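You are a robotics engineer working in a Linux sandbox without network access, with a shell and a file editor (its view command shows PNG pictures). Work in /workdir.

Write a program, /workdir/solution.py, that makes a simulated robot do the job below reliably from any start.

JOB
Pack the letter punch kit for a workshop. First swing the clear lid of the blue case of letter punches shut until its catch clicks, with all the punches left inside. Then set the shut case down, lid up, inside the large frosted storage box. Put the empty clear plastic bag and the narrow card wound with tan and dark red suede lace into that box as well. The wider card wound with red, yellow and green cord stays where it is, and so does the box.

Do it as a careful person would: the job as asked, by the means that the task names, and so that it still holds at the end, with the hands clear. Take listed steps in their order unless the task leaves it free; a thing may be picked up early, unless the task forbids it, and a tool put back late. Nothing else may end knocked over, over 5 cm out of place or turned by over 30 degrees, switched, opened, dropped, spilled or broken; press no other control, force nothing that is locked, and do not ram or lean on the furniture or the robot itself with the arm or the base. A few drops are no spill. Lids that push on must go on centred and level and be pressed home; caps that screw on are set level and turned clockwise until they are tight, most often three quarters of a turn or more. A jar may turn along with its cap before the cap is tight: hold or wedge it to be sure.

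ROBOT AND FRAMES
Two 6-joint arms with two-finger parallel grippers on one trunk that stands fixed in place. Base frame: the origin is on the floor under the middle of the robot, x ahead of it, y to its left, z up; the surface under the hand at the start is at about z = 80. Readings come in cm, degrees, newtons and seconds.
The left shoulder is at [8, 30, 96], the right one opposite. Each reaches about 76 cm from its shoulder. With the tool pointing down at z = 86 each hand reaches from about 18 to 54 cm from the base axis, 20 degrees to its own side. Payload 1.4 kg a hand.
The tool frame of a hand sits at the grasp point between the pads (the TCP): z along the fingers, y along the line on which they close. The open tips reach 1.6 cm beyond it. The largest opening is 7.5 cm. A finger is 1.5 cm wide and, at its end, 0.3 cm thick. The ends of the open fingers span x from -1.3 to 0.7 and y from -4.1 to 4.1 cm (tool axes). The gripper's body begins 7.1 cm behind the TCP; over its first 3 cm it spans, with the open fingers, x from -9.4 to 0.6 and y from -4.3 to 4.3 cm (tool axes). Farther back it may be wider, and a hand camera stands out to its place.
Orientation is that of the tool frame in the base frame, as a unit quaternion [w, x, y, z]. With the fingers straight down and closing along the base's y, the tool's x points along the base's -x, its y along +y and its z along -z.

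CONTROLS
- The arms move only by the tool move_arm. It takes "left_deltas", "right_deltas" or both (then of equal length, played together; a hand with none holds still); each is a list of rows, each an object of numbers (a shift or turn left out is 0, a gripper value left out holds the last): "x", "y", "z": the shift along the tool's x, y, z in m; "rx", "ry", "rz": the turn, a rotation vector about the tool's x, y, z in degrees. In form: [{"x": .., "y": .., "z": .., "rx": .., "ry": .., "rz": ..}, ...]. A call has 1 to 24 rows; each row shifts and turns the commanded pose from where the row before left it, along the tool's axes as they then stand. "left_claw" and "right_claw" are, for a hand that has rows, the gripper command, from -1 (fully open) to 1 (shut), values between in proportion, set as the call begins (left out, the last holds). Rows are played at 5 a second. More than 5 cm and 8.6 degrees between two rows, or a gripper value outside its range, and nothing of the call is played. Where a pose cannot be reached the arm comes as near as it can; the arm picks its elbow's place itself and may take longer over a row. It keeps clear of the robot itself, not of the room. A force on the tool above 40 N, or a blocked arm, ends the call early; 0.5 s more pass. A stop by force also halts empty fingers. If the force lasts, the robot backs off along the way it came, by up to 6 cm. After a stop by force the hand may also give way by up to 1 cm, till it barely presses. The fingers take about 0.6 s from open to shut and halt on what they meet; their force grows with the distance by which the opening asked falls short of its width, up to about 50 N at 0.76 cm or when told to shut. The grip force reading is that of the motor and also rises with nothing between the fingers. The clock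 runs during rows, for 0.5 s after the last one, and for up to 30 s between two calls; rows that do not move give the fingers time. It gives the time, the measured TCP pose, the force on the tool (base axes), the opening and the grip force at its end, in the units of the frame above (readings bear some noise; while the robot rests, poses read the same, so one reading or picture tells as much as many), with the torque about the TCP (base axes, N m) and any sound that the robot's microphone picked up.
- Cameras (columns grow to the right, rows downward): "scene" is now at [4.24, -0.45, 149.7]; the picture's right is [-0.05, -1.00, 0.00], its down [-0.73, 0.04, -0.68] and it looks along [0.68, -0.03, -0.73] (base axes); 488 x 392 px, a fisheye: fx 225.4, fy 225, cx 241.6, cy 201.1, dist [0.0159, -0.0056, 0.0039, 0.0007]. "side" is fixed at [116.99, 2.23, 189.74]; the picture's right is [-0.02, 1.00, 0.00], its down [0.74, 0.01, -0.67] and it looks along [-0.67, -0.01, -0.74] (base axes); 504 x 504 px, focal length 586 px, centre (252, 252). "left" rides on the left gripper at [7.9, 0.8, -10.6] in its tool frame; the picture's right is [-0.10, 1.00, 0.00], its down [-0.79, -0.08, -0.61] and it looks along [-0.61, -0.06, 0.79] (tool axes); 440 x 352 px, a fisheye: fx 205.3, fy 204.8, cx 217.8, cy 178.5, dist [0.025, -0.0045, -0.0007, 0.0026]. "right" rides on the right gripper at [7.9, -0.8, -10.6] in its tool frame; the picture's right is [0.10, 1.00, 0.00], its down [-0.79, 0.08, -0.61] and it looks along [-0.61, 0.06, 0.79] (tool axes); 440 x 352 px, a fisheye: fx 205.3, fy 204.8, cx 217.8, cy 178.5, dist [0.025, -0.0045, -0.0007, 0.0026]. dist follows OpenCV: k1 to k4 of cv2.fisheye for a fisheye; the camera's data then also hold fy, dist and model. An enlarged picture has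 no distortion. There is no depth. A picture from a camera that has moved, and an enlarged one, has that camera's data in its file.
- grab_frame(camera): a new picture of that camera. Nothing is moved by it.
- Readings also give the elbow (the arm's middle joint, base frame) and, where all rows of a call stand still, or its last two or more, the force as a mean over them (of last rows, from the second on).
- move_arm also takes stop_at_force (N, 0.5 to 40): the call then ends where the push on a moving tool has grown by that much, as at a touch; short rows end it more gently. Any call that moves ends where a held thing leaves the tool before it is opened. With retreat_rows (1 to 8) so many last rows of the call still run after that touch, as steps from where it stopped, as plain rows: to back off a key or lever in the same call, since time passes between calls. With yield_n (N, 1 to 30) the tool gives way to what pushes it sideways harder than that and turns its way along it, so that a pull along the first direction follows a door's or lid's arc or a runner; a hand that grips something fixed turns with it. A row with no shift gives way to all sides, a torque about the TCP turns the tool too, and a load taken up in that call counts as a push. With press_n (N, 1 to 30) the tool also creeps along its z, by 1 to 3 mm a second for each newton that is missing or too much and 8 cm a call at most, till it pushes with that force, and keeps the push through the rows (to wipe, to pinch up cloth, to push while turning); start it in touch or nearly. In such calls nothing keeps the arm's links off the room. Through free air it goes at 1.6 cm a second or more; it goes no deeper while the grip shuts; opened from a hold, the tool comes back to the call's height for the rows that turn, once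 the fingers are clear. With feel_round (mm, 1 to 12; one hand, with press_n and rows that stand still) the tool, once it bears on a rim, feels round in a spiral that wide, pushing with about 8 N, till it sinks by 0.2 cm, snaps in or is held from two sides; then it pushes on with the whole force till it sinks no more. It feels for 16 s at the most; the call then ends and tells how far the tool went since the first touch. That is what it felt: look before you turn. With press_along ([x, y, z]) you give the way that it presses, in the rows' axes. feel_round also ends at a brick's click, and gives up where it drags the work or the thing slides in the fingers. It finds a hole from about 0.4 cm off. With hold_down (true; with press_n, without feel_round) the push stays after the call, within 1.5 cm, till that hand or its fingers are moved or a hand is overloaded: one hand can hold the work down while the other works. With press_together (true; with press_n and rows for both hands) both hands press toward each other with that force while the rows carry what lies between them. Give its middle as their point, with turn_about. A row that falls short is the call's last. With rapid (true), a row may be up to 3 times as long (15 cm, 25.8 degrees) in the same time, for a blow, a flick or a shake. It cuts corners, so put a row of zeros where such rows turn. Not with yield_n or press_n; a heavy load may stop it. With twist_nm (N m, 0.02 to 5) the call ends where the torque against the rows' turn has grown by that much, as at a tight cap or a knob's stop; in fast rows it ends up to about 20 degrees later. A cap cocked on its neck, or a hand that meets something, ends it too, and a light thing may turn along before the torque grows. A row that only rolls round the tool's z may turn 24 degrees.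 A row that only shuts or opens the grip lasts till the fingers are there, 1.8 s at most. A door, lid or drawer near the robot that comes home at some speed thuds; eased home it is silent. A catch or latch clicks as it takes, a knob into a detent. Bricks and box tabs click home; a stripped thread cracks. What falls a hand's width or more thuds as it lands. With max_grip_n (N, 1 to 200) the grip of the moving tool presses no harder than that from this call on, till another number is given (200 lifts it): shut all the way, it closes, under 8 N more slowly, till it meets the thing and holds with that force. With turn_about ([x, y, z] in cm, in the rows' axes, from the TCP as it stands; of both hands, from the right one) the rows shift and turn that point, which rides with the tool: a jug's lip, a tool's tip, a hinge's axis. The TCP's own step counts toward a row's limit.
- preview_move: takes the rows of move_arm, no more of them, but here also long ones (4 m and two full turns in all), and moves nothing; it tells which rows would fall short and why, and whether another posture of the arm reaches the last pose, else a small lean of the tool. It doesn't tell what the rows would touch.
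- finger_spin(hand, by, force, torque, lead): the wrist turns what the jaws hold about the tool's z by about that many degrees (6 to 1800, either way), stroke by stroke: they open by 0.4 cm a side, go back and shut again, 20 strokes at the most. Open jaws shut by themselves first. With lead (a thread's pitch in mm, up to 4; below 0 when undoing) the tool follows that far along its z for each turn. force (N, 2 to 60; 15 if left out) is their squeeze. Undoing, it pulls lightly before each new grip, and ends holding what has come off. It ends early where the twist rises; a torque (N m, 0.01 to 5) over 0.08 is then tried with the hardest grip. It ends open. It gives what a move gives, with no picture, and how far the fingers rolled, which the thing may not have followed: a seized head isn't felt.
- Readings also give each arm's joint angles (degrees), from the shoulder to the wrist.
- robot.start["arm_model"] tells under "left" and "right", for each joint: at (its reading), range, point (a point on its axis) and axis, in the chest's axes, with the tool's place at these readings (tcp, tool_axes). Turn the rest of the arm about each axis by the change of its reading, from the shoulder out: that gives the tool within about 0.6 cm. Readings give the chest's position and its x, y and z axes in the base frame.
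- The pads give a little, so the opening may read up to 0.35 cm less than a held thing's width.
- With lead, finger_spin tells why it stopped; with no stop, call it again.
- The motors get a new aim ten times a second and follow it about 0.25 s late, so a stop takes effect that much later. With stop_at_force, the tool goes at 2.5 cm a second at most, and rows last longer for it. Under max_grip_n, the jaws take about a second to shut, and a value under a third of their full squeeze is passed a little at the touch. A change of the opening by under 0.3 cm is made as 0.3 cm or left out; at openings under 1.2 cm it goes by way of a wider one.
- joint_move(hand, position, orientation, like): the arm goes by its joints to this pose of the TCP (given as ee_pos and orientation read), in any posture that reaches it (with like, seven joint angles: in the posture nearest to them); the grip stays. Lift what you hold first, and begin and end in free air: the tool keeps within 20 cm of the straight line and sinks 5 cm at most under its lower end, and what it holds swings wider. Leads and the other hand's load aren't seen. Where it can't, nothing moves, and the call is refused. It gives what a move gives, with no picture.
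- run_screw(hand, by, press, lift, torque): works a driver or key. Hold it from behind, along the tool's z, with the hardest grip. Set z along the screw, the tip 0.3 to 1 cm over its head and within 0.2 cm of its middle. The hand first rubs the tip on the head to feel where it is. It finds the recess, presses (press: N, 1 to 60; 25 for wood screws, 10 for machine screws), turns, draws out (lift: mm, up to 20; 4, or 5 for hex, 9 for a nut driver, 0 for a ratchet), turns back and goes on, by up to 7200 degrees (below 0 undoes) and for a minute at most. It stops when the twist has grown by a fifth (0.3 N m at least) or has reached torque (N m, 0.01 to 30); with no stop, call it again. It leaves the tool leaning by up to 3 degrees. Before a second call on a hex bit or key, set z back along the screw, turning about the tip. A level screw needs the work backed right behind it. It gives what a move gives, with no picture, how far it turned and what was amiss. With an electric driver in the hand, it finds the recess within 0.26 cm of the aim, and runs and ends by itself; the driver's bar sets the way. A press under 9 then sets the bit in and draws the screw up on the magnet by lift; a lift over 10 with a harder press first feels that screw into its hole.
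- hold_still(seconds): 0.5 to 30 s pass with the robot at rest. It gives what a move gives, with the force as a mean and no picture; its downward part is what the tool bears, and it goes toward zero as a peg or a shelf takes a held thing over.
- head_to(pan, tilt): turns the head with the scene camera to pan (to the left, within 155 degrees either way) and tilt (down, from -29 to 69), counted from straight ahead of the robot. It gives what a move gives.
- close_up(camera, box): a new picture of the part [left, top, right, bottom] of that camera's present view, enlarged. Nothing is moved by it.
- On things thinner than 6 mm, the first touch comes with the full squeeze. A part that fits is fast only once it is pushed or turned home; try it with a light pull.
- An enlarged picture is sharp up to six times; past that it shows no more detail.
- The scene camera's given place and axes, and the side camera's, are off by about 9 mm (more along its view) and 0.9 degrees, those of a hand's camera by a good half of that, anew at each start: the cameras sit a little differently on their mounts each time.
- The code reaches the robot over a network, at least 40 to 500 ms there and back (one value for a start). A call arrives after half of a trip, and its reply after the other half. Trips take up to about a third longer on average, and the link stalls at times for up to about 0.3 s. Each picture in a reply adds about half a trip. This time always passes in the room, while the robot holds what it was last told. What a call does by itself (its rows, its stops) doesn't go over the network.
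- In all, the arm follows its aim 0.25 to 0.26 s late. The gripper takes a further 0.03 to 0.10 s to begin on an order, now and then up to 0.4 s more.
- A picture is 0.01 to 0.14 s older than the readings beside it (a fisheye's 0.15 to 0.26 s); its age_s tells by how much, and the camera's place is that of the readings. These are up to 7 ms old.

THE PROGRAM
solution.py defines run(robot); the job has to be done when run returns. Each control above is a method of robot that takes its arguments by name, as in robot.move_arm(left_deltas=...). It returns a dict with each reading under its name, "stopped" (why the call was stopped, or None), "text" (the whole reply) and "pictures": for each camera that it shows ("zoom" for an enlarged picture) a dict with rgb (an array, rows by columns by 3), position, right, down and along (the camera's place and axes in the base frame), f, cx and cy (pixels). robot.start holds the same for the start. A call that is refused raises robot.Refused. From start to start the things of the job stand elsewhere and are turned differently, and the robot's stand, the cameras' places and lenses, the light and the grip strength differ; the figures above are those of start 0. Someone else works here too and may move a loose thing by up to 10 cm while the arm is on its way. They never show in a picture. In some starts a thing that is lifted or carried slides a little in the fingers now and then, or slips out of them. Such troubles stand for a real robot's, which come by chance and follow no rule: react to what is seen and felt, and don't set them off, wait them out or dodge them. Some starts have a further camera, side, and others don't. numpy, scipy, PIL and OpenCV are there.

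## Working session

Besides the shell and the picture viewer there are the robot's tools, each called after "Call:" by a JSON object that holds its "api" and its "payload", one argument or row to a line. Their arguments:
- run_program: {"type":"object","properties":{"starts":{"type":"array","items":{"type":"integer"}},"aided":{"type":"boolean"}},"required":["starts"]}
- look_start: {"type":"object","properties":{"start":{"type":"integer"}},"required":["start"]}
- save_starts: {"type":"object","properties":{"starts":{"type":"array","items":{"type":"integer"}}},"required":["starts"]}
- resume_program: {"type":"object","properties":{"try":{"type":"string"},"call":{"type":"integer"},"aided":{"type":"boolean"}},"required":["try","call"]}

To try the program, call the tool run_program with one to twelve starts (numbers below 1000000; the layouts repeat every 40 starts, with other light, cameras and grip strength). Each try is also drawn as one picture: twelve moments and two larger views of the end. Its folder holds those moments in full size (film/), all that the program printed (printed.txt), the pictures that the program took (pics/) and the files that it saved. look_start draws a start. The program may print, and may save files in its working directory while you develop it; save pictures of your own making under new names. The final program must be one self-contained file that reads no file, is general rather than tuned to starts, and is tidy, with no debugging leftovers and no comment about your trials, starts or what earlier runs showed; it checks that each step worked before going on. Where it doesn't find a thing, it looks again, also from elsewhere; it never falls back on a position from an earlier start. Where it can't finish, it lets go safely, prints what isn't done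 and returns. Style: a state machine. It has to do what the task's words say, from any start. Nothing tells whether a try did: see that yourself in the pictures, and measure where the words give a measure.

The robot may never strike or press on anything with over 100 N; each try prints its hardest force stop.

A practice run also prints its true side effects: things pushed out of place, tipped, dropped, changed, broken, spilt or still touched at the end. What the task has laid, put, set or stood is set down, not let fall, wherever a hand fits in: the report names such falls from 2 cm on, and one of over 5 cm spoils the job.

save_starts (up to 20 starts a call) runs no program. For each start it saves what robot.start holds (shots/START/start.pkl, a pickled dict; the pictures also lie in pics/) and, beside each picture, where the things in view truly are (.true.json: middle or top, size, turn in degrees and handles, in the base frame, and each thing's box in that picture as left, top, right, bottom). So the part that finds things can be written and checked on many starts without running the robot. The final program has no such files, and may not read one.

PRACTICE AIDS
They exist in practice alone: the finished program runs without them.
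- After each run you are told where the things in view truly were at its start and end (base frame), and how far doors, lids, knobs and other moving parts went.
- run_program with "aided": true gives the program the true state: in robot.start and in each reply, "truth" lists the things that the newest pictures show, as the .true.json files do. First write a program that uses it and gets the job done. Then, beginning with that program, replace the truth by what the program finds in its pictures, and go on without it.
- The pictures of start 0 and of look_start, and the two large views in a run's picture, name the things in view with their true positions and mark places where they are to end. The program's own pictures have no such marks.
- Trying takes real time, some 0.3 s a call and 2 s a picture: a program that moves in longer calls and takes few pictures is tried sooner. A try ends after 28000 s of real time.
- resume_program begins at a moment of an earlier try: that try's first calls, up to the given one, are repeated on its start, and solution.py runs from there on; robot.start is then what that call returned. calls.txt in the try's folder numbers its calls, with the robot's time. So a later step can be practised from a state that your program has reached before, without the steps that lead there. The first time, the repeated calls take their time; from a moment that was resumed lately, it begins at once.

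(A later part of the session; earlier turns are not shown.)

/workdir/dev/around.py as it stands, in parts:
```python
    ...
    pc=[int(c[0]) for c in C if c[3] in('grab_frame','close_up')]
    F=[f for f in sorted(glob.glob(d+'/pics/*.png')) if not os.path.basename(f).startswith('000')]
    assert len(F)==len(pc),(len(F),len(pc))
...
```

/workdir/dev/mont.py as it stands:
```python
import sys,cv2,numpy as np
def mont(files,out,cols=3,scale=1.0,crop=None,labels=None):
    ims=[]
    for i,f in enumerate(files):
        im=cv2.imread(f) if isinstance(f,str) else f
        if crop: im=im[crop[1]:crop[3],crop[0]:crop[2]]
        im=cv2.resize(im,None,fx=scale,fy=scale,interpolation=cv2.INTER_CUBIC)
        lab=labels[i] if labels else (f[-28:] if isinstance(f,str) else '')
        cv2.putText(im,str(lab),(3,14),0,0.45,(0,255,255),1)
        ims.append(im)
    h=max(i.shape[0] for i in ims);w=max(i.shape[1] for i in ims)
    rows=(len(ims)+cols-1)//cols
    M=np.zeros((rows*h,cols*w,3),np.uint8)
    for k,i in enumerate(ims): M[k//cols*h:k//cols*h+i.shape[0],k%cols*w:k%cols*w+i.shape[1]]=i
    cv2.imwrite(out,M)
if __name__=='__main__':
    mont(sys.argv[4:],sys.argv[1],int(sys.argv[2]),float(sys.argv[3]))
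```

```bash
cd /workdir; cat dev/seq.py; python3 dev/seq.py runs/040_* | cut -c1-220; python3 - <<'EOF'
import cv2,glob,numpy as np
ims=[]
for d in sorted(glob.glob('runs/040_*')):
    im=cv2.imread(d+'/film.png')[600:,:640]
    im=cv2.resize(im[90:260,130:560],None,fx=1,fy=1)
    cv2.putText(im,d[-3:],(4,16),0,.6,(0,0,255),2);ims.append(im)
cv2.imwrite('dev/view/a.png',np.vstack([np.hstack(ims[i:i+3]) for i in range(0,12,3)]))
EOF
ls runs/040_start240/pics | tail -8
```

```text
import sys,glob,json,os,re,numpy as np
# one letter per call; a recovery shows as a hold_still that is followed by a move and not by a picture
for d in sys.argv[1:]:
    C=[l.split() for l in open(d+'/calls.txt') if l[0].isdigit()]
    t=np.array([0]+[float(c[1]) for c in C]);dt=np.diff(t);n=[c[3] for c in C]
    rec=[(i+1,round(t[i+1])) for i in range(len(n)-1) if n[i]=='hold_still' and n[i+1]=='move_arm']
    print(d.split('_')[-1],'recover at',rec,'head turns',n.count('head_to')-1)
start240 recover at [] head turns 0
start241 recover at [] head turns 0
start242 recover at [(86, 168)] head turns 0
start243 recover at [] head turns 0
start244 recover at [] head turns 0
start245 recover at [] head turns 0
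start246 recover at [] head turns 0
start247 recover at [] head turns 0
start248 recover at [] head turns 0
start249 recover at [] head turns 0
start250 recover at [] head turns 0
start251 recover at [] head turns 0
365_scene.json
365_scene.png
366_zoom.json
366_zoom.png
367_zoom.json
367_zoom.png
368_zoom.json
368_zoom.png
```

Call:
{"api": "run_program", "payload": {
  "starts": [252,253,254,255,256,257,258,259,260,261,262,263]
}}

```text
start 252: the program ran to its end; ended at 405 s after 214 calls; force stops 0; side effects: none; picture: runs/041_start252/film.png
truly, at the start (base frame, cm): punch case lid middle [49.1, 0.0, 85.7], turned to 105.0 degrees (shut 0.0, open 105.0); letter punch case middle [42.3, 0.0, 81.4], turned -90.0 degrees; frosted storage box top [39.7, -29.2, 80.3], turned 88.0 degrees; clear cord bag middle [42.5, 19.0, 81.2]; frosted storage box middle [39.7, -29.2, 85.2], turned 88.0 degrees; suede lace card middle [47.8, 36.0, 81.2], turned -115.0 degrees; letter punch middle [40.5, -7.5, 82.6], turned -90.0 degrees; letter punch middle [42.5, -7.5, 82.6], turned -90.0 degrees; letter punch middle [40.5, 7.5, 82.6], turned -90.0 degrees; letter punch middle [42.5, 7.5, 82.6], turned -90.0 degrees; letter punch middle [44.5, -7.5, 82.6], turned -90.0 degrees; letter punch middle [44.5, 7.5, 82.6], turned -90.0 degrees; letter punch middle [40.5, -6.0, 82.6], turned -90.0 degrees; letter punch middle [42.5, -6.0, 82.6], turned -90.0 degrees; letter punch middle [40.5, 6.0, 82.6], turned -90.0 degrees; letter punch middle [42.5, 6.0, 82.6], turned -90.0 degrees
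truly, at the end (base frame, cm): punch case lid middle [38.5, -23.3, 85.1], turned to -0.0 degrees (shut 0.0, open 105.0); letter punch case middle [38.3, -23.3, 81.8], turned -92.0 degrees; frosted storage box top [39.7, -29.2, 80.3], turned 88.0 degrees; clear cord bag middle [41.1, -39.0, 80.8]; frosted storage box middle [39.7, -29.2, 85.2], turned 88.0 degrees; suede lace card middle [40.5, -38.7, 81.8], turned 176.0 degrees; letter punch middle [36.2, -30.8, 83.0], turned -92.0 degrees; letter punch middle [36.3, -29.3, 83.0], turned -92.0 degrees; letter punch middle [38.2, -30.8, 83.0], turned -92.0 degrees; letter punch middle [36.3, -27.8, 83.0], turned -92.0 degrees; letter punch middle [38.3, -29.3, 83.0], turned -92.0 degrees; letter punch middle [36.4, -26.2, 83.0], turned -92.0 degrees; letter punch middle [40.2, -30.9, 83.0], turned -92.0 degrees
truly, parts that move: punch case lid turns from 0 (shut) to 105 (open) degrees: 105 at the start, -0 to 105 on the way, -0 at the end; coil winder crank turns from 0 (shut) to 360 (open) degrees: 0 at the start, 0 to 0 on the way, 0 at the end; spray bottle trigger turns from 0 (shut) to 20 (open) degrees: -0 at the start, -0 to -0 on the way, -0 at the end; ultrasonic cleaner start key slides from 0 (shut) to 2 (open) mm: -0 at the start, -0 to -0 on the way, -0 at the end
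The kit is packed.

start 253: the program ran to its end; ended at 858 s after 423 calls; force stops 0; side effects: none; picture: runs/041_start253/film.png
truly, at the start (base frame, cm): punch case lid middle [44.1, 10.0, 85.7], turned to 105.0 degrees (shut 0.0, open 105.0); letter punch case middle [37.3, 10.0, 81.4], turned -90.0 degrees; frosted storage box top [37.5, -20.0, 80.3], turned -90.0 degrees; clear cord bag middle [37.5, 29.0, 81.2]; frosted storage box middle [37.5, -20.0, 85.2], turned -90.0 degrees; suede lace card middle [28.5, 49.0, 81.2], turned 155.0 degrees; letter punch middle [39.5, 17.5, 82.6], turned -90.0 degrees; letter punch middle [37.5, 17.5, 82.6], turned -90.0 degrees; letter punch middle [35.5, 17.5, 82.6], turned -90.0 degrees; letter punch middle [39.5, 16.0, 82.6], turned -90.0 degrees; letter punch middle [37.5, 16.0, 82.6], turned -90.0 degrees; letter punch middle [35.5, 16.0, 82.6], turned -90.0 degrees; letter punch middle [39.5, 14.5, 82.6], turned -90.0 degrees; letter punch middle [37.5, 14.5, 82.6], turned -90.0 degrees; letter punch middle [35.5, 14.5, 82.6], turned -90.0 degrees; letter punch middle [39.5, 13.0, 82.6], turned -90.0 degrees
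truly, at the end (base frame, cm): punch case lid middle [38.2, -13.7, 85.1], turned to -0.0 degrees (shut 0.0, open 105.0); letter punch case middle [38.4, -13.6, 81.8], turned 90.0 degrees; frosted storage box top [37.5, -20.0, 80.3], turned -90.0 degrees; clear cord bag middle [40.4, -29.4, 80.9]; frosted storage box middle [37.5, -20.0, 85.2], turned -90.0 degrees; suede lace card middle [37.6, -28.4, 81.7], turned 174.0 degrees
truly, parts that move: punch case lid turns from 0 (shut) to 105 (open) degrees: 105 at the start, -0 to 105 on the way, -0 at the end; coil winder crank turns from 0 (shut) to 360 (open) degrees: 0 at the start, 0 to 0 on the way, 0 at the end; copper wire reel turns from 0 (shut) to 360 (open) degrees: 0 at the start, 0 to 0 on the way, 0 at the end
The kit is packed.

start 254: the program ran to its end; ended at 587 s after 311 calls; force stops 0; side effects: none; picture: runs/041_start254/film.png
truly, at the start (base frame, cm): punch case lid middle [49.1, 10.0, 85.7], turned to 105.0 degrees (shut 0.0, open 105.0); letter punch case middle [42.3, 10.0, 81.4], turned -90.0 degrees; frosted storage box top [39.9, -19.5, 80.3], turned 119.0 degrees; clear cord bag middle [42.5, 29.0, 81.2]; frosted storage box middle [39.9, -19.5, 85.2], turned 119.0 degrees; suede lace card middle [35.1, 55.6, 81.2], turned 104.0 degrees; letter punch middle [40.5, 17.5, 82.6], turned -90.0 degrees; letter punch middle [42.5, 17.5, 82.6], turned -90.0 degrees; letter punch middle [44.5, 17.5, 82.6], turned -90.0 degrees; letter punch middle [40.5, 16.0, 82.6], turned -90.0 degrees; letter punch middle [42.5, 16.0, 82.6], turned -90.0 degrees; letter punch middle [44.5, 16.0, 82.6], turned -90.0 degrees; letter punch middle [40.5, 14.5, 82.6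], turned -90.0 degrees; letter punch middle [42.5, 14.5, 82.6], turned -90.0 degrees; letter punch middle [44.5, 14.5, 82.6], turned -90.0 degrees; letter punch middle [40.5, 13.0, 82.6], turned -90.0 degrees
truly, at the end (base frame, cm): punch case lid middle [37.0, -13.9, 85.1], turned to -0.0 degrees (shut 0.0, open 105.0); letter punch case middle [37.1, -13.7, 81.8], turned 118.0 degrees; frosted storage box top [39.9, -19.5, 80.3], turned 119.0 degrees; clear cord bag middle [45.5, -25.0, 80.9]; frosted storage box middle [39.9, -19.5, 85.2], turned 119.0 degrees; suede lace card middle [43.5, -28.1, 81.9], turned -147.0 degrees
truly, parts that move: punch case lid turns from 0 (shut) to 105 (open) degrees: 105 at the start, -0 to 105 on the way, -0 at the end; coil winder crank turns from 0 (shut) to 360 (open) degrees: 0 at the start, 0 to 0 on the way, 0 at the end; copper wire reel turns from 0 (shut) to 360 (open) degrees: 0 at the start, 0 to 0 on the way, 0 at the end; spray bottle trigger turns from 0 (shut) to 20 (open) degrees: -0 at the start, -0 to -0 on the way, -0 at the end
The kit is packed.

start 255: the program ran to its end; ended at 422 s after 223 calls; force stops 0; side effects: none; picture: runs/041_start255/film.png
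truly, at the start (base frame, cm): punch case lid middle [44.1, 0.0, 85.7], turned to 105.0 degrees (shut 0.0, open 105.0); letter punch case middle [37.3, 0.0, 81.4], turned -90.0 degrees; frosted storage box top [37.5, -30.0, 80.3], turned -90.0 degrees; clear cord bag middle [37.5, 19.0, 81.2]; frosted storage box middle [37.5, -30.0, 85.2], turned -90.0 degrees; suede lace card middle [37.6, 36.9, 81.2], turned -47.0 degrees; letter punch middle [39.5, 7.5, 82.6], turned -90.0 degrees; letter punch middle [37.5, 7.5, 82.6], turned -90.0 degrees; letter punch middle [39.5, -7.5, 82.6], turned -90.0 degrees; letter punch middle [37.5, -7.5, 82.6], turned -90.0 degrees; letter punch middle [35.5, 7.5, 82.6], turned -90.0 degrees; letter punch middle [35.5, -7.5, 82.6], turned -90.0 degrees; copper ring middle [57.2, 44.5, 80.7], turned -90.0 degrees; letter punch middle [39.5, 6.0, 82.6], turned -90.0 degrees; letter punch middle [37.5, 6.0, 82.6], turned -90.0 degrees; letter punch middle [39.5, -6.0, 82.6], turned -90.0 degrees
truly, at the end (base frame, cm): punch case lid middle [38.2, -23.4, 85.1], turned to -0.0 degrees (shut 0.0, open 105.0); letter punch case middle [38.4, -23.4, 81.8], turned 89.0 degrees; frosted storage box top [37.5, -30.0, 80.3], turned -90.0 degrees; clear cord bag middle [38.3, -38.8, 80.8]; frosted storage box middle [37.5, -30.0, 85.2], turned -90.0 degrees; suede lace card middle [37.8, -39.1, 81.9], turned 176.0 degrees; letter punch middle [36.2, -30.9, 83.0], turned 90.0 degrees; letter punch middle [36.2, -29.4, 83.0], turned 90.0 degrees; letter punch middle [36.2, -27.9, 83.0], turned 90.0 degrees
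truly, parts that move: punch case lid turns from 0 (shut) to 105 (open) degrees: 105 at the start, -0 to 105 on the way, -0 at the end; spray bottle trigger turns from 0 (shut) to 20 (open) degrees: -0 at the start, -0 to -0 on the way, -0 at the end; coil winder crank turns from 0 (shut) to 360 (open) degrees: 0 at the start, 0 to 0 on the way, 0 at the end; copper wire reel turns from 0 (shut) to 360 (open) degrees: 0 at the start, 0 to 0 on the way, 0 at the end
The kit is packed.

start 256: the program ran to its end; ended at 774 s after 331 calls; force stops 0; side effects: none; picture: runs/041_start256/film.png
truly, at the start (base frame, cm): punch case lid middle [49.1, 5.0, 85.7], turned to 105.0 degrees (shut 0.0, open 105.0); letter punch case middle [42.3, 5.0, 81.4], turned -90.0 degrees; frosted storage box top [38.0, -22.7, 80.3], turned 92.0 degrees; clear cord bag middle [42.5, 24.0, 81.2]; frosted storage box middle [38.0, -22.7, 85.2], turned 92.0 degrees; suede lace card middle [50.4, 46.6, 81.2], turned -74.0 degrees; letter punch middle [40.5, 12.5, 82.6], turned -90.0 degrees; letter punch middle [42.5, 12.5, 82.6], turned -90.0 degrees; letter punch middle [44.5, 12.5, 82.6], turned -90.0 degrees; letter punch middle [40.5, 11.0, 82.6], turned -90.0 degrees; letter punch middle [42.5, 11.0, 82.6], turned -90.0 degrees; letter punch middle [44.5, 11.0, 82.6], turned -90.0 degrees; letter punch middle [40.5, 9.5, 82.6], turned -90.0 degrees; letter punch middle [42.5, 9.5, 82.6], turned -90.0 degrees; letter punch middle [44.5, 9.5, 82.6], turned -90.0 degrees; letter punch middle [40.5, 8.0, 82.6], turned -90.0 degrees
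truly, at the end (base frame, cm): punch case lid middle [36.5, -17.1, 85.1], turned to -0.0 degrees (shut 0.0, open 105.0); letter punch case middle [36.6, -17.1, 81.8], turned 92.0 degrees; frosted storage box top [38.0, -22.7, 80.3], turned 91.0 degrees; clear cord bag middle [39.2, -31.7, 80.8]; frosted storage box middle [38.0, -22.7, 85.2], turned 91.0 degrees; suede lace card middle [39.8, -31.6, 81.9], turned -178.0 degrees; letter punch middle [34.6, -24.7, 83.0], turned 92.0 degrees; letter punch middle [34.6, -23.2, 83.0], turned 91.0 degrees
truly, parts that move: punch case lid turns from 0 (shut) to 105 (open) degrees: 105 at the start, -0 to 105 on the way, -0 at the end; spray bottle trigger turns from 0 (shut) to 20 (open) degrees: -0 at the start, -0 to -0 on the way, -0 at the end; ultrasonic cleaner lid turns from 0 (shut) to 98 (open) degrees: -0 at the start, -0 to -0 on the way, -0 at the end
The kit is packed.

start 257: the program ran to its end; ended at 637 s after 310 calls; force stops 0; side effects: none; picture: runs/041_start257/film.png
truly, at the start (base frame, cm): punch case lid middle [54.1, 0.0, 85.7], turned to 105.0 degrees (shut 0.0, open 105.0); letter punch case middle [47.3, 0.0, 81.4], turned -90.0 degrees; frosted storage box top [44.9, -30.1, 80.3], turned -90.0 degrees; clear cord bag middle [47.5, 19.0, 81.2]; frosted storage box middle [44.9, -30.1, 85.2], turned -90.0 degrees; suede lace card middle [39.2, 44.2, 81.2], turned 96.0 degrees; letter punch middle [45.5, -7.5, 82.6], turned -90.0 degrees; letter punch middle [45.5, 7.5, 82.6], turned -90.0 degrees; letter punch middle [47.5, -7.5, 82.6], turned -90.0 degrees; letter punch middle [47.5, 7.5, 82.6], turned -90.0 degrees; letter punch middle [49.5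, -7.5, 82.6], turned -90.0 degrees; letter punch middle [49.5, 7.5, 82.6], turned -90.0 degrees; letter punch middle [45.5, -6.0, 82.6], turned -90.0 degrees; letter punch middle [45.5, 6.0, 82.6], turned -90.0 degrees; letter punch middle [47.5, -6.0, 82.6], turned -90.0 degrees; letter punch middle [47.5, 6.0, 82.6], turned -90.0 degrees
truly, at the end (base frame, cm): punch case lid middle [45.4, -24.0, 85.1], turned to -0.0 degrees (shut 0.0, open 105.0); letter punch case middle [45.6, -24.0, 81.8], turned 89.0 degrees; frosted storage box top [44.9, -30.1, 80.3], turned -90.0 degrees; clear cord bag middle [45.0, -38.6, 80.8]; frosted storage box middle [44.9, -30.1, 85.2], turned -90.0 degrees; suede lace card middle [44.5, -38.8, 81.8], turned 176.0 degrees
truly, parts that move: punch case lid turns from 0 (shut) to 105 (open) degrees: 105 at the start, -0 to 105 on the way, -0 at the end; coil winder crank turns from 0 (shut) to 360 (open) degrees: 0 at the start, 0 to 0 on the way, 0 at the end; copper wire reel turns from 0 (shut) to 360 (open) degrees: 0 at the start, 0 to 0 on the way, 0 at the end; spray bottle trigger turns from 0 (shut) to 20 (open) degrees: -0 at the start, -0 to -0 on the way, -0 at the end
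The kit is packed.

start 258: the program ran to its end; ended at 562 s after 243 calls; force stops 0; side effects: none; picture: runs/041_start258/film.png
truly, at the start (base frame, cm): punch case lid middle [44.1, 0.0, 85.7], turned to 105.0 degrees (shut 0.0, open 105.0); letter punch case middle [37.3, 0.0, 81.4], turned -90.0 degrees; frosted storage box top [39.9, -30.1, 80.3], turned -90.0 degrees; clear cord bag middle [37.5, 19.0, 81.2]; frosted storage box middle [39.9, -30.1, 85.2], turned -90.0 degrees; suede lace card middle [46.3, 36.8, 81.2], turned 76.0 degrees; letter punch middle [39.5, -7.5, 82.6], turned -90.0 degrees; letter punch middle [37.5, -7.5, 82.6], turned -90.0 degrees; letter punch middle [39.5, 7.5, 82.6], turned -90.0 degrees; letter punch middle [37.5, 7.5, 82.6], turned -90.0 degrees; letter punch middle [35.5, -7.5, 82.6], turned -90.0 degrees; letter punch middle [35.5, 7.5, 82.6], turned -90.0 degrees; letter punch middle [39.5, -6.0, 82.6], turned -90.0 degrees; letter punch middle [37.5, -6.0, 82.6], turned -90.0 degrees; letter punch middle [39.5, 6.0, 82.6], turned -90.0 degrees; letter punch middle [37.5, 6.0, 82.6], turned -90.0 degrees
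truly, at the end (base frame, cm): punch case lid middle [40.4, -23.6, 85.1], turned to -0.0 degrees (shut 0.0, open 105.0); letter punch case middle [40.6, -23.5, 81.8], turned 90.0 degrees; frosted storage box top [39.9, -30.1, 80.3], turned -90.0 degrees; clear cord bag middle [40.3, -39.2, 80.8]; frosted storage box middle [39.9, -30.1, 85.2], turned -90.0 degrees; suede lace card middle [39.7, -39.0, 81.9], turned 174.0 degrees; letter punch middle [38.3, -31.0, 83.0], turned 90.0 degrees
truly, parts that move: punch case lid turns from 0 (shut) to 105 (open) degrees: 105 at the start, -0 to 105 on the way, -0 at the end; spray bottle trigger turns from 0 (shut) to 20 (open) degrees: -0 at the start, -0 to -0 on the way, -0 at the end
The kit is packed.

start 259: the program ran to its end; ended at 490 s after 258 calls; force stops 0; side effects: none; picture: runs/041_start259/film.png
truly, at the start (base frame, cm): punch case lid middle [49.1, 5.0, 85.7], turned to 105.0 degrees (shut 0.0, open 105.0); letter punch case middle [42.3, 5.0, 81.4], turned -90.0 degrees; frosted storage box top [39.5, -32.8, 80.3], turned -106.0 degrees; clear cord bag middle [42.5, 24.0, 81.2]; frosted storage box middle [39.5, -32.8, 85.2], turned -106.0 degrees; suede lace card middle [40.9, 52.4, 81.2], turned -171.0 degrees; letter punch middle [40.5, 12.5, 82.6], turned -90.0 degrees; letter punch middle [42.5, 12.5, 82.6], turned -90.0 degrees; letter punch middle [44.5, 12.5, 82.6], turned -90.0 degrees; letter punch middle [40.5, 11.0, 82.6], turned -90.0 degrees; letter punch middle [42.5, 11.0, 82.6], turned -90.0 degrees; letter punch middle [44.5, 11.0, 82.6], turned -90.0 degrees; letter punch middle [40.5, 9.5, 82.6], turned -90.0 degrees; letter punch middle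 [42.5, 9.5, 82.6], turned -90.0 degrees; letter punch middle [44.5, 9.5, 82.6], turned -90.0 degrees; letter punch middle [40.5, 8.0, 82.6], turned -90.0 degrees
truly, at the end (base frame, cm): punch case lid middle [42.0, -27.4, 85.1], turned to -0.0 degrees (shut 0.0, open 105.0); letter punch case middle [41.8, -27.3, 81.8], turned -106.0 degrees; frosted storage box top [39.6, -32.8, 80.3], turned -106.0 degrees; clear cord bag middle [34.5, -39.3, 81.3]; frosted storage box middle [39.6, -32.8, 85.2], turned -106.0 degrees; suede lace card middle [37.6, -41.0, 81.8], turned 165.0 degrees; letter punch middle [38.0, -34.1, 83.0], turned -106.0 degrees; letter punch middle [38.4, -32.6, 83.0], turned -106.0 degrees; letter punch middle [39.9, -34.6, 83.0], turned -106.0 degrees; letter punch middle [38.8, -31.2, 83.0], turned -106.0 degrees; letter punch middle [40.3, -33.2, 83.0], turned -106.0 degrees; letter punch middle [41.8, -35.2, 83.0], turned -106.0 degrees; letter punch middle [40.7, -31.7, 83.0], turned -106.0 degrees; letter punch middle [42.2, -33.7, 83.0], turned -106.0 degrees
truly, parts that move: punch case lid turns from 0 (shut) to 105 (open) degrees: 105 at the start, -0 to 105 on the way, -0 at the end; coil winder crank turns from 0 (shut) to 360 (open) degrees: 0 at the start, 0 to 0 on the way, 0 at the end; copper wire reel turns from 0 (shut) to 360 (open) degrees: 0 at the start, 0 to 0 on the way, 0 at the end; spray bottle trigger turns from 0 (shut) to 20 (open) degrees: -0 at the start, -0 to -0 on the way, -0 at the end; ultrasonic cleaner start key slides from 0 (shut) to 2 (open) mm: -0 at the start, -0 to -0 on the way, -0 at the end
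The kit is packed.

start 260: the program ran to its end; ended at 456 s after 231 calls; force stops 0; side effects: none; picture: runs/041_start260/film.png
truly, at the start (base frame, cm): punch case lid middle [54.1, -10.0, 85.7], turned to 105.0 degrees (shut 0.0, open 105.0); letter punch case middle [47.3, -10.0, 81.4], turned -90.0 degrees; frosted storage box top [45.4, -47.5, 80.3], turned 74.0 degrees; clear cord bag middle [47.5, 9.0, 81.2]; frosted storage box middle [45.4, -47.5, 85.2], turned 74.0 degrees; suede lace card middle [40.9, 33.6, 81.2], turned -180.0 degrees; letter punch middle [45.5, -17.5, 82.6], turned -90.0 degrees; letter punch middle [45.5, -16.0, 82.6], turned -90.0 degrees; letter punch middle [47.5, -17.5, 82.6], turned -90.0 degrees; letter punch middle [45.5, -14.5, 82.6], turned -90.0 degrees; letter punch middle [47.5, -16.0, 82.6], turned -90.0 degrees; letter punch middle [45.5, -13.0, 82.6], turned -90.0 degrees; letter punch middle [49.5, -17.5, 82.6], turned -90.0 degrees; letter punch middle [47.5, -14.5, 82.6], turned -90.0 degrees; letter punch middle [49.5, -16.0, 82.6], turned -90.0 degrees; letter punch middle [45.5, -11.5, 82.6], turned -90.0 degrees
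truly, at the end (base frame, cm): punch case lid middle [47.7, -41.6, 85.1], turned to -0.0 degrees (shut 0.0, open 105.0); letter punch case middle [47.5, -41.5, 81.8], turned -106.0 degrees; frosted storage box top [45.4, -47.5, 80.3], turned 74.0 degrees; clear cord bag middle [42.5, -56.0, 80.8]; frosted storage box middle [45.4, -47.5, 85.2], turned 74.0 degrees; suede lace card middle [43.5, -55.7, 81.8], turned -18.0 degrees; letter punch middle [43.7, -48.3, 83.0], turned -106.0 degrees; letter punch middle [44.1, -46.8, 83.0], turned -106.0 degrees; letter punch middle [44.5, -45.4, 83.0], turned -106.0 degrees
truly, parts that move: punch case lid turns from 0 (shut) to 105 (open) degrees: 105 at the start, -0 to 105 on the way, -0 at the end; coil winder crank turns from 0 (shut) to 360 (open) degrees: 0 at the start, 0 to 0 on the way, 0 at the end; copper wire reel turns from 0 (shut) to 360 (open) degrees: 0 at the start, 0 to 0 on the way, 0 at the end; spray bottle trigger turns from 0 (shut) to 20 (open) degrees: -0 at the start, -0 to -0 on the way, -0 at the end
The kit is packed.

start 261: the program ran to its end; ended at 519 s after 255 calls; force stops 0; side effects: none; picture: runs/041_start261/film.png
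truly, at the start (base frame, cm): punch case lid middle [54.1, 5.0, 85.7], turned to 105.0 degrees (shut 0.0, open 105.0); letter punch case middle [47.3, 5.0, 81.4], turned -90.0 degrees; frosted storage box top [49.3, -28.9, 80.3], turned -101.0 degrees; clear cord bag middle [47.5, 24.0, 81.2]; frosted storage box middle [49.3, -28.9, 85.2], turned -101.0 degrees; suede lace card middle [42.5, 35.2, 81.2], turned -88.0 degrees; letter punch middle [45.5, 12.5, 82.6], turned -90.0 degrees; letter punch middle [47.5, 12.5, 82.6], turned -90.0 degrees; letter punch middle [45.5, 11.0, 82.6], turned -90.0 degrees; letter punch middle [49.5, 12.5, 82.6], turned -90.0 degrees; letter punch middle [47.5, 11.0, 82.6], turned -90.0 degrees; letter punch middle [45.5, 9.5, 82.6], turned -90.0 degrees; letter punch middle [49.5, 11.0, 82.6], turned -90.0 degrees; letter punch middle [47.5, 9.5, 82.6], turned -90.0 degrees; letter punch middle [49.5, 9.5, 82.6], turned -90.0 degrees; letter punch middle [45.5, 8.0, 82.6], turned -90.0 degrees
truly, at the end (base frame, cm): punch case lid middle [51.6, -23.0, 85.1], turned to -0.0 degrees (shut 0.0, open 105.0); letter punch case middle [51.4, -23.0, 81.8], turned -102.0 degrees; frosted storage box top [49.2, -29.2, 80.3], turned -100.0 degrees; clear cord bag middle [44.1, -37.9, 81.1]; frosted storage box middle [49.2, -29.2, 85.2], turned -100.0 degrees; suede lace card middle [47.1, -37.9, 81.8], turned 166.0 degrees
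truly, parts that move: punch case lid turns from 0 (shut) to 105 (open) degrees: 105 at the start, -0 to 105 on the way, -0 at the end; coil winder crank turns from 0 (shut) to 360 (open) degrees: 0 at the start, 0 to 0 on the way, 0 at the end; copper wire reel turns from 0 (shut) to 360 (open) degrees: 0 at the start, 0 to 0 on the way, 0 at the end
The kit is packed.

start 262: the program ran to its end; ended at 434 s after 216 calls; force stops 0; side effects: none; picture: runs/041_start262/film.png
truly, at the start (base frame, cm): punch case lid middle [49.1, -15.0, 85.7], turned to 105.0 degrees (shut 0.0, open 105.0); letter punch case middle [42.3, -15.0, 81.4], turned -90.0 degrees; frosted storage box top [39.5, -51.9, 80.3], turned 102.0 degrees; clear cord bag middle [42.5, 4.0, 81.2]; frosted storage box middle [39.5, -51.9, 85.2], turned 102.0 degrees; suede lace card middle [47.3, 22.2, 81.2], turned -61.0 degrees; letter punch middle [42.5, -22.5, 82.6], turned -90.0 degrees; letter punch middle [44.5, -22.5, 82.6], turned -90.0 degrees; letter punch middle [40.5, -13.5, 82.6], turned -90.0 degrees; letter punch middle [40.5, -12.0, 82.6], turned -90.0 degrees; letter punch middle [42.5, -12.0, 82.6], turned -90.0 degrees; letter punch middle [44.5, -13.5, 82.6], turned -90.0 degrees; letter punch middle [40.5, -10.5, 82.6], turned -90.0 degrees; letter punch middle [44.5, -12.0, 82.6], turned -90.0 degrees; letter punch middle [42.5, -10.5, 82.6], turned -90.0 degrees; copper ring middle [62.2, 29.5, 80.7], turned -90.0 degrees
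truly, at the end (base frame, cm): punch case lid middle [42.2, -58.6, 85.1], turned to -0.0 degrees (shut 0.0, open 105.0); letter punch case middle [42.4, -58.5, 81.8], turned 102.0 degrees; frosted storage box top [39.5, -51.9, 80.3], turned 102.0 degrees; clear cord bag middle [34.7, -43.2, 81.1]; frosted storage box middle [39.5, -51.9, 85.2], turned 102.0 degrees; suede lace card middle [37.7, -43.5, 81.8], turned -175.0 degrees; letter punch middle [38.6, -51.6, 83.0], turned 103.0 degrees; letter punch middle [38.9, -53.1, 83.0], turned 102.0 degrees; letter punch middle [39.3, -54.6, 83.0], turned 102.0 degrees; letter punch middle [39.6, -56.0, 83.0], turned 102.0 degrees; letter punch middle [39.9, -57.5, 83.0], turned 103.0 degrees; letter punch middle [40.2, -59.0, 83.0], turned 103.0 degrees; letter punch middle [40.5, -51.2, 83.0], turned 103.0 degrees; letter punch middle [40.9, -52.6, 83.0], turned 102.0 degrees; letter punch middle [40.6, -60.4, 83.0], turned 103.0 degrees; letter punch middle [41.2, -54.1, 83.0], turned 102.0 degrees
truly, parts that move: punch case lid turns from 0 (shut) to 105 (open) degrees: 105 at the start, -0 to 105 on the way, -0 at the end; coil winder crank turns from 0 (shut) to 360 (open) degrees: 0 at the start, 0 to 0 on the way, 0 at the end; copper wire reel turns from 0 (shut) to 360 (open) degrees: 0 at the start, 0 to 0 on the way, 0 at the end; spray bottle trigger turns from 0 (shut) to 20 (open) degrees: -0 at the start, -0 to -0 on the way, -0 at the end; ultrasonic cleaner start key slides from 0 (shut) to 2 (open) mm: -0 at the start, -0 to -0 on the way, -0 at the end
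The kit is packed.

start 263: the program ran to its end; ended at 656 s after 328 calls; force stops 0; side effects: none; picture: runs/041_start263/film.png
truly, at the start (base frame, cm): punch case lid middle [49.1, 10.0, 85.7], turned to 105.0 degrees (shut 0.0, open 105.0); letter punch case middle [42.3, 10.0, 81.4], turned -90.0 degrees; frosted storage box top [37.2, -17.5, 80.3], turned 94.0 degrees; clear cord bag middle [42.5, 29.0, 81.2]; frosted storage box middle [37.2, -17.5, 85.2], turned 94.0 degrees; suede lace card middle [46.8, 52.7, 81.2], turned 156.0 degrees; letter punch middle [40.5, 17.5, 82.6], turned -90.0 degrees; letter punch middle [42.5, 17.5, 82.6], turned -90.0 degrees; letter punch middle [44.5, 17.5, 82.6], turned -90.0 degrees; letter punch middle [40.5, 16.0, 82.6], turned -90.0 degrees; letter punch middle [42.5, 16.0, 82.6], turned -90.0 degrees; letter punch middle [44.5, 16.0, 82.6], turned -90.0 degrees; letter punch middle [40.5, 14.5, 82.6], turned -90.0 degrees; letter punch middle [42.5, 14.5, 82.6], turned -90.0 degrees; letter punch middle [44.5, 14.5, 82.6], turned -90.0 degrees; letter punch middle [40.5, 13.0, 82.6], turned -90.0 degrees
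truly, at the end (base frame, cm): punch case lid middle [37.6, -10.8, 85.1], turned to -0.0 degrees (shut 0.0, open 105.0); letter punch case middle [37.8, -10.7, 81.8], turned 93.0 degrees; frosted storage box top [37.2, -17.5, 80.3], turned 94.0 degrees; clear cord bag middle [34.7, -25.6, 80.9]; frosted storage box middle [37.2, -17.5, 85.2], turned 94.0 degrees; suede lace card middle [37.9, -26.6, 81.7], turned 176.0 degrees
truly, parts that move: punch case lid turns from 0 (shut) to 105 (open) degrees: 105 at the start, -0 to 105 on the way, -0 at the end; coil winder crank turns from 0 (shut) to 360 (open) degrees: 0 at the start, 0 to 0 on the way, 0 at the end; copper wire reel turns from 0 (shut) to 360 (open) degrees: 0 at the start, 0 to 0 on the way, 0 at the end; punch guide turns from 0 (shut) to 100 (open) degrees: -0 at the start, -0 to -0 on the way, -0 at the end; spray bottle trigger turns from 0 (shut) to 20 (open) degrees: -0 at the start, -0 to -0 on the way, -0 at the end; ultrasonic cleaner lid turns from 0 (shut) to 98 (open) degrees: -0 at the start, -0 to -0 on the way, -0 at the end
The kit is packed.
```

```bash
cd /workdir; python3 dev/seq.py runs/041_* | cut -c1-220; python3 - <<'EOF'
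import cv2,glob,numpy as np
ims=[]
for d in sorted(glob.glob('runs/04[01]_*')):
    F=sorted(glob.glob(d+'/pics/*.png'),key=lambda f:int(f.split('/')[-1].split('_')[0]))
    i=max(k for k,f in enumerate(F) if f.endswith('scene.png'))
    im=cv2.imread(F[i+1]);s=min(330/im.shape[1],215/im.shape[0]);im=cv2.resize(im,None,fx=s,fy=s,interpolation=cv2.INTER_AREA)
    o=np.zeros((216,332,3),np.uint8);o[:im.shape[0],:im.shape[1]]=im
    cv2.putText(o,d[-3:],(4,16),0,.6,(0,0,255),2);ims.append(o)
cv2.imwrite('dev/view/b.png',np.vstack([np.hstack(ims[i:i+4]) for i in range(0,24,4)]))
EOF
cat dev/around.py; for d in runs/04[01]_*; do echo $d $(wc -l < $d/printed.txt) $(cat $d/printed.txt | head -3); done | cut -c1-150
```

```text
start252 recover at [] head turns 0
start253 recover at [(49, 109), (63, 141), (77, 172), (306, 613), (332, 666)] head turns 2
start254 recover at [] head turns 0
start255 recover at [] head turns 0
start256 recover at [(285, 661)] head turns 0
start257 recover at [] head turns 0
start258 recover at [(158, 362)] head turns 0
start259 recover at [] head turns 0
start260 recover at [] head turns 0
start261 recover at [] head turns 0
start262 recover at [] head turns 0
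start263 recover at [] head turns 0
import sys,glob,cv2,os
sys.path.insert(0,'dev')
from mont import mont
ims=[];labs=[]
for a in sys.argv[2:]:
    s,n=map(int,a.split(':'))
    d=f'runs/{sys.argv[1]}_start{s}'
    C=[l.split() for l in open(d+'/calls.txt') if l[0].isdigit()]
    pc=[int(c[0]) for c in C if c[3] in('grab_frame','close_up')]
    F=[f for f in sorted(glob.glob(d+'/pics/*.png')) if not os.path.basename(f).startswith('000')]
    assert len(F)==len(pc),(len(F),len(pc))
    i=max(k for k,c in enumerate(pc) if c<n)
    prev=max(k for k in range(i) if 'scene' in F[k])
    for k in (prev,i,i+1):
        im=cv2.imread(F[k])
        if 'scene' in F[k]: im=im[90:290,70:440]
        ims.append(cv2.resize(im,(440,int(440*im.shape[0]/im.shape[1])))[:260]);labs.append(f'{s} call {pc[k]}')
mont(ims,'view/a.png',3,1.0,labels=labs)
runs/040_start240 1 The kit is packed.
runs/040_start241 1 The kit is packed.
runs/040_start242 1 The kit is packed.
runs/040_start243 1 The kit is packed.
runs/040_start244 1 The kit is packed.
runs/040_start245 1 The kit is packed.
runs/040_start246 1 The kit is packed.
runs/040_start247 1 The kit is packed.
runs/040_start248 1 The kit is packed.
runs/040_start249 1 The kit is packed.
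runs/040_start250 1 The kit is packed.
runs/040_start251 1 The kit is packed.
runs/041_start252 1 The kit is packed.
runs/041_start253 1 The kit is packed.
runs/041_start254 1 The kit is packed.
runs/041_start255 1 The kit is packed.
runs/041_start256 1 The kit is packed.
runs/041_start257 1 The kit is packed.
runs/041_start258 1 The kit is packed.
runs/041_start259 1 The kit is packed.
runs/041_start260 1 The kit is packed.
runs/041_start261 1 The kit is packed.
runs/041_start262 1 The kit is packed.
runs/041_start263 1 The kit is packed.
```

View /workdir/dev/view/b.png

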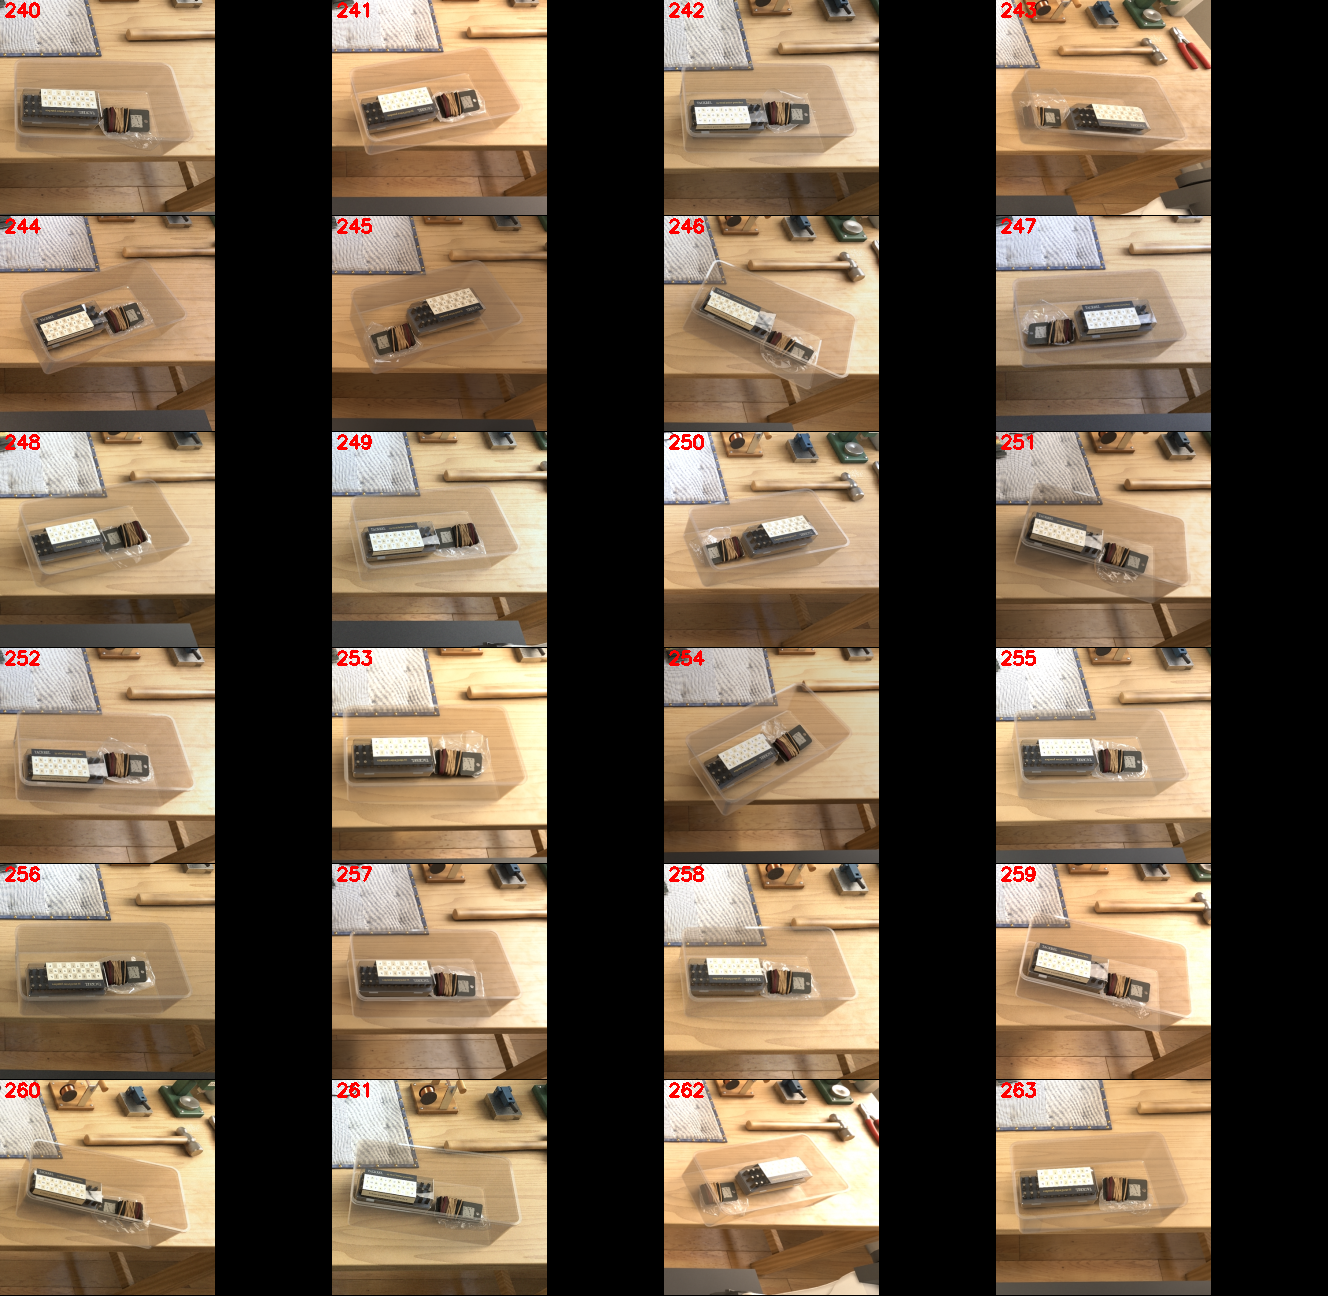

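```bash
cd /workdir/dev; cd ..; python3 dev/around.py 041 253:49 253:63 253:77 253:306 253:332 && cp dev/view/a.png dev/view/c.png 2>/dev/null; ls -la view/a.png dev/view/a.png 2>&1; python3 dev/around.py 041 256:285 258:158 && cp dev/view/a.png dev/view/d.png; python3 dev/around.py 040 242:86; sed -n '36,52p;296,310p;325,334p' runs/041_start253/calls.txt | cut -c1-110; sed -n '78,90p' runs/040_start242/calls.txt | cut -c1-110;  sed -n '278,288p' runs/041_start256/calls.txt | cut -c1-110; sed -n '150,161p' runs/041_start258/calls.txt | cut -c1-110
```

```text
-rw-r--r-- 1 agent agent 1596956 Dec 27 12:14 dev/view/a.png
-rw-r--r-- 1 agent agent 2318590 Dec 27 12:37 view/a.png
36 81.7 s move_arm
37 85.1 s move_arm
38 85.4 s grab_frame
39 85.8 s close_up
40 90.0 s close_up
41 92.5 s close_up
42 96.8 s move_arm
43 100.6 s move_arm
44 104.5 s move_arm
45 105.9 s hold_still
46 106.2 s grab_frame
47 106.8 s close_up
48 107.3 s close_up
49 109.3 s hold_still
50 113.2 s move_arm
51 117.0 s move_arm
52 117.3 s grab_frame
296 595.5 s close_up
297 597.5 s move_arm
298 598.9 s hold_still
299 599.1 s close_up
300 600.9 s move_arm
301 602.5 s move_arm
302 604.1 s move_arm
303 605.7 s move_arm
304 608.9 s move_arm
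305 611.6 s move_arm
306 613.4 s hold_still
307 615.9 s move_arm
308 617.7 s move_arm
309 621.9 s move_arm
310 622.2 s grab_frame
325 651.6 s close_up
326 653.4 s move_arm
327 655.0 s move_arm
328 656.5 s move_arm
329 657.9 s move_arm
330 660.9 s move_arm
331 664.0 s move_arm
332 665.8 s hold_still
333 668.0 s move_arm
334 669.2 s move_arm
78 153.1 s close_up
79 158.0 s move_arm
80 159.8 s move_arm
81 161.1 s hold_still
82 161.4 s close_up
83 163.5 s move_arm
84 165.1 s move_arm
85 166.6 s move_arm
86 168.4 s hold_still
87 171.9 s move_arm
88 173.2 s hold_still
89 173.4 s close_up
90 176.9 s move_arm
278 645.0 s hold_still
279 645.5 s close_up
280 647.6 s move_arm
281 649.5 s move_arm
282 651.3 s move_arm
283 654.6 s move_arm
284 659.3 s move_arm
285 661.2 s hold_still
286 664.0 s move_arm
287 668.4 s move_arm
288 672.9 s move_arm
150 343.6 s close_up
151 345.6 s move_arm
152 347.2 s move_arm
153 348.9 s move_arm
154 352.1 s move_arm
155 355.6 s move_arm
156 356.9 s move_arm
157 360.6 s move_arm
158 362.5 s hold_still
159 364.8 s move_arm
160 368.7 s move_arm
161 372.6 s move_arm
```

```bash
cd /workdir; python3 dev/around.py 041 253:49 253:63 253:77 253:306 253:332; cp view/a.png view/c.png; python3 dev/around.py 041 256:285 258:158; cp view/a.png view/d.png; python3 dev/around.py 040 242:86; cp view/a.png view/e.png
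```

```text
(no output)
```

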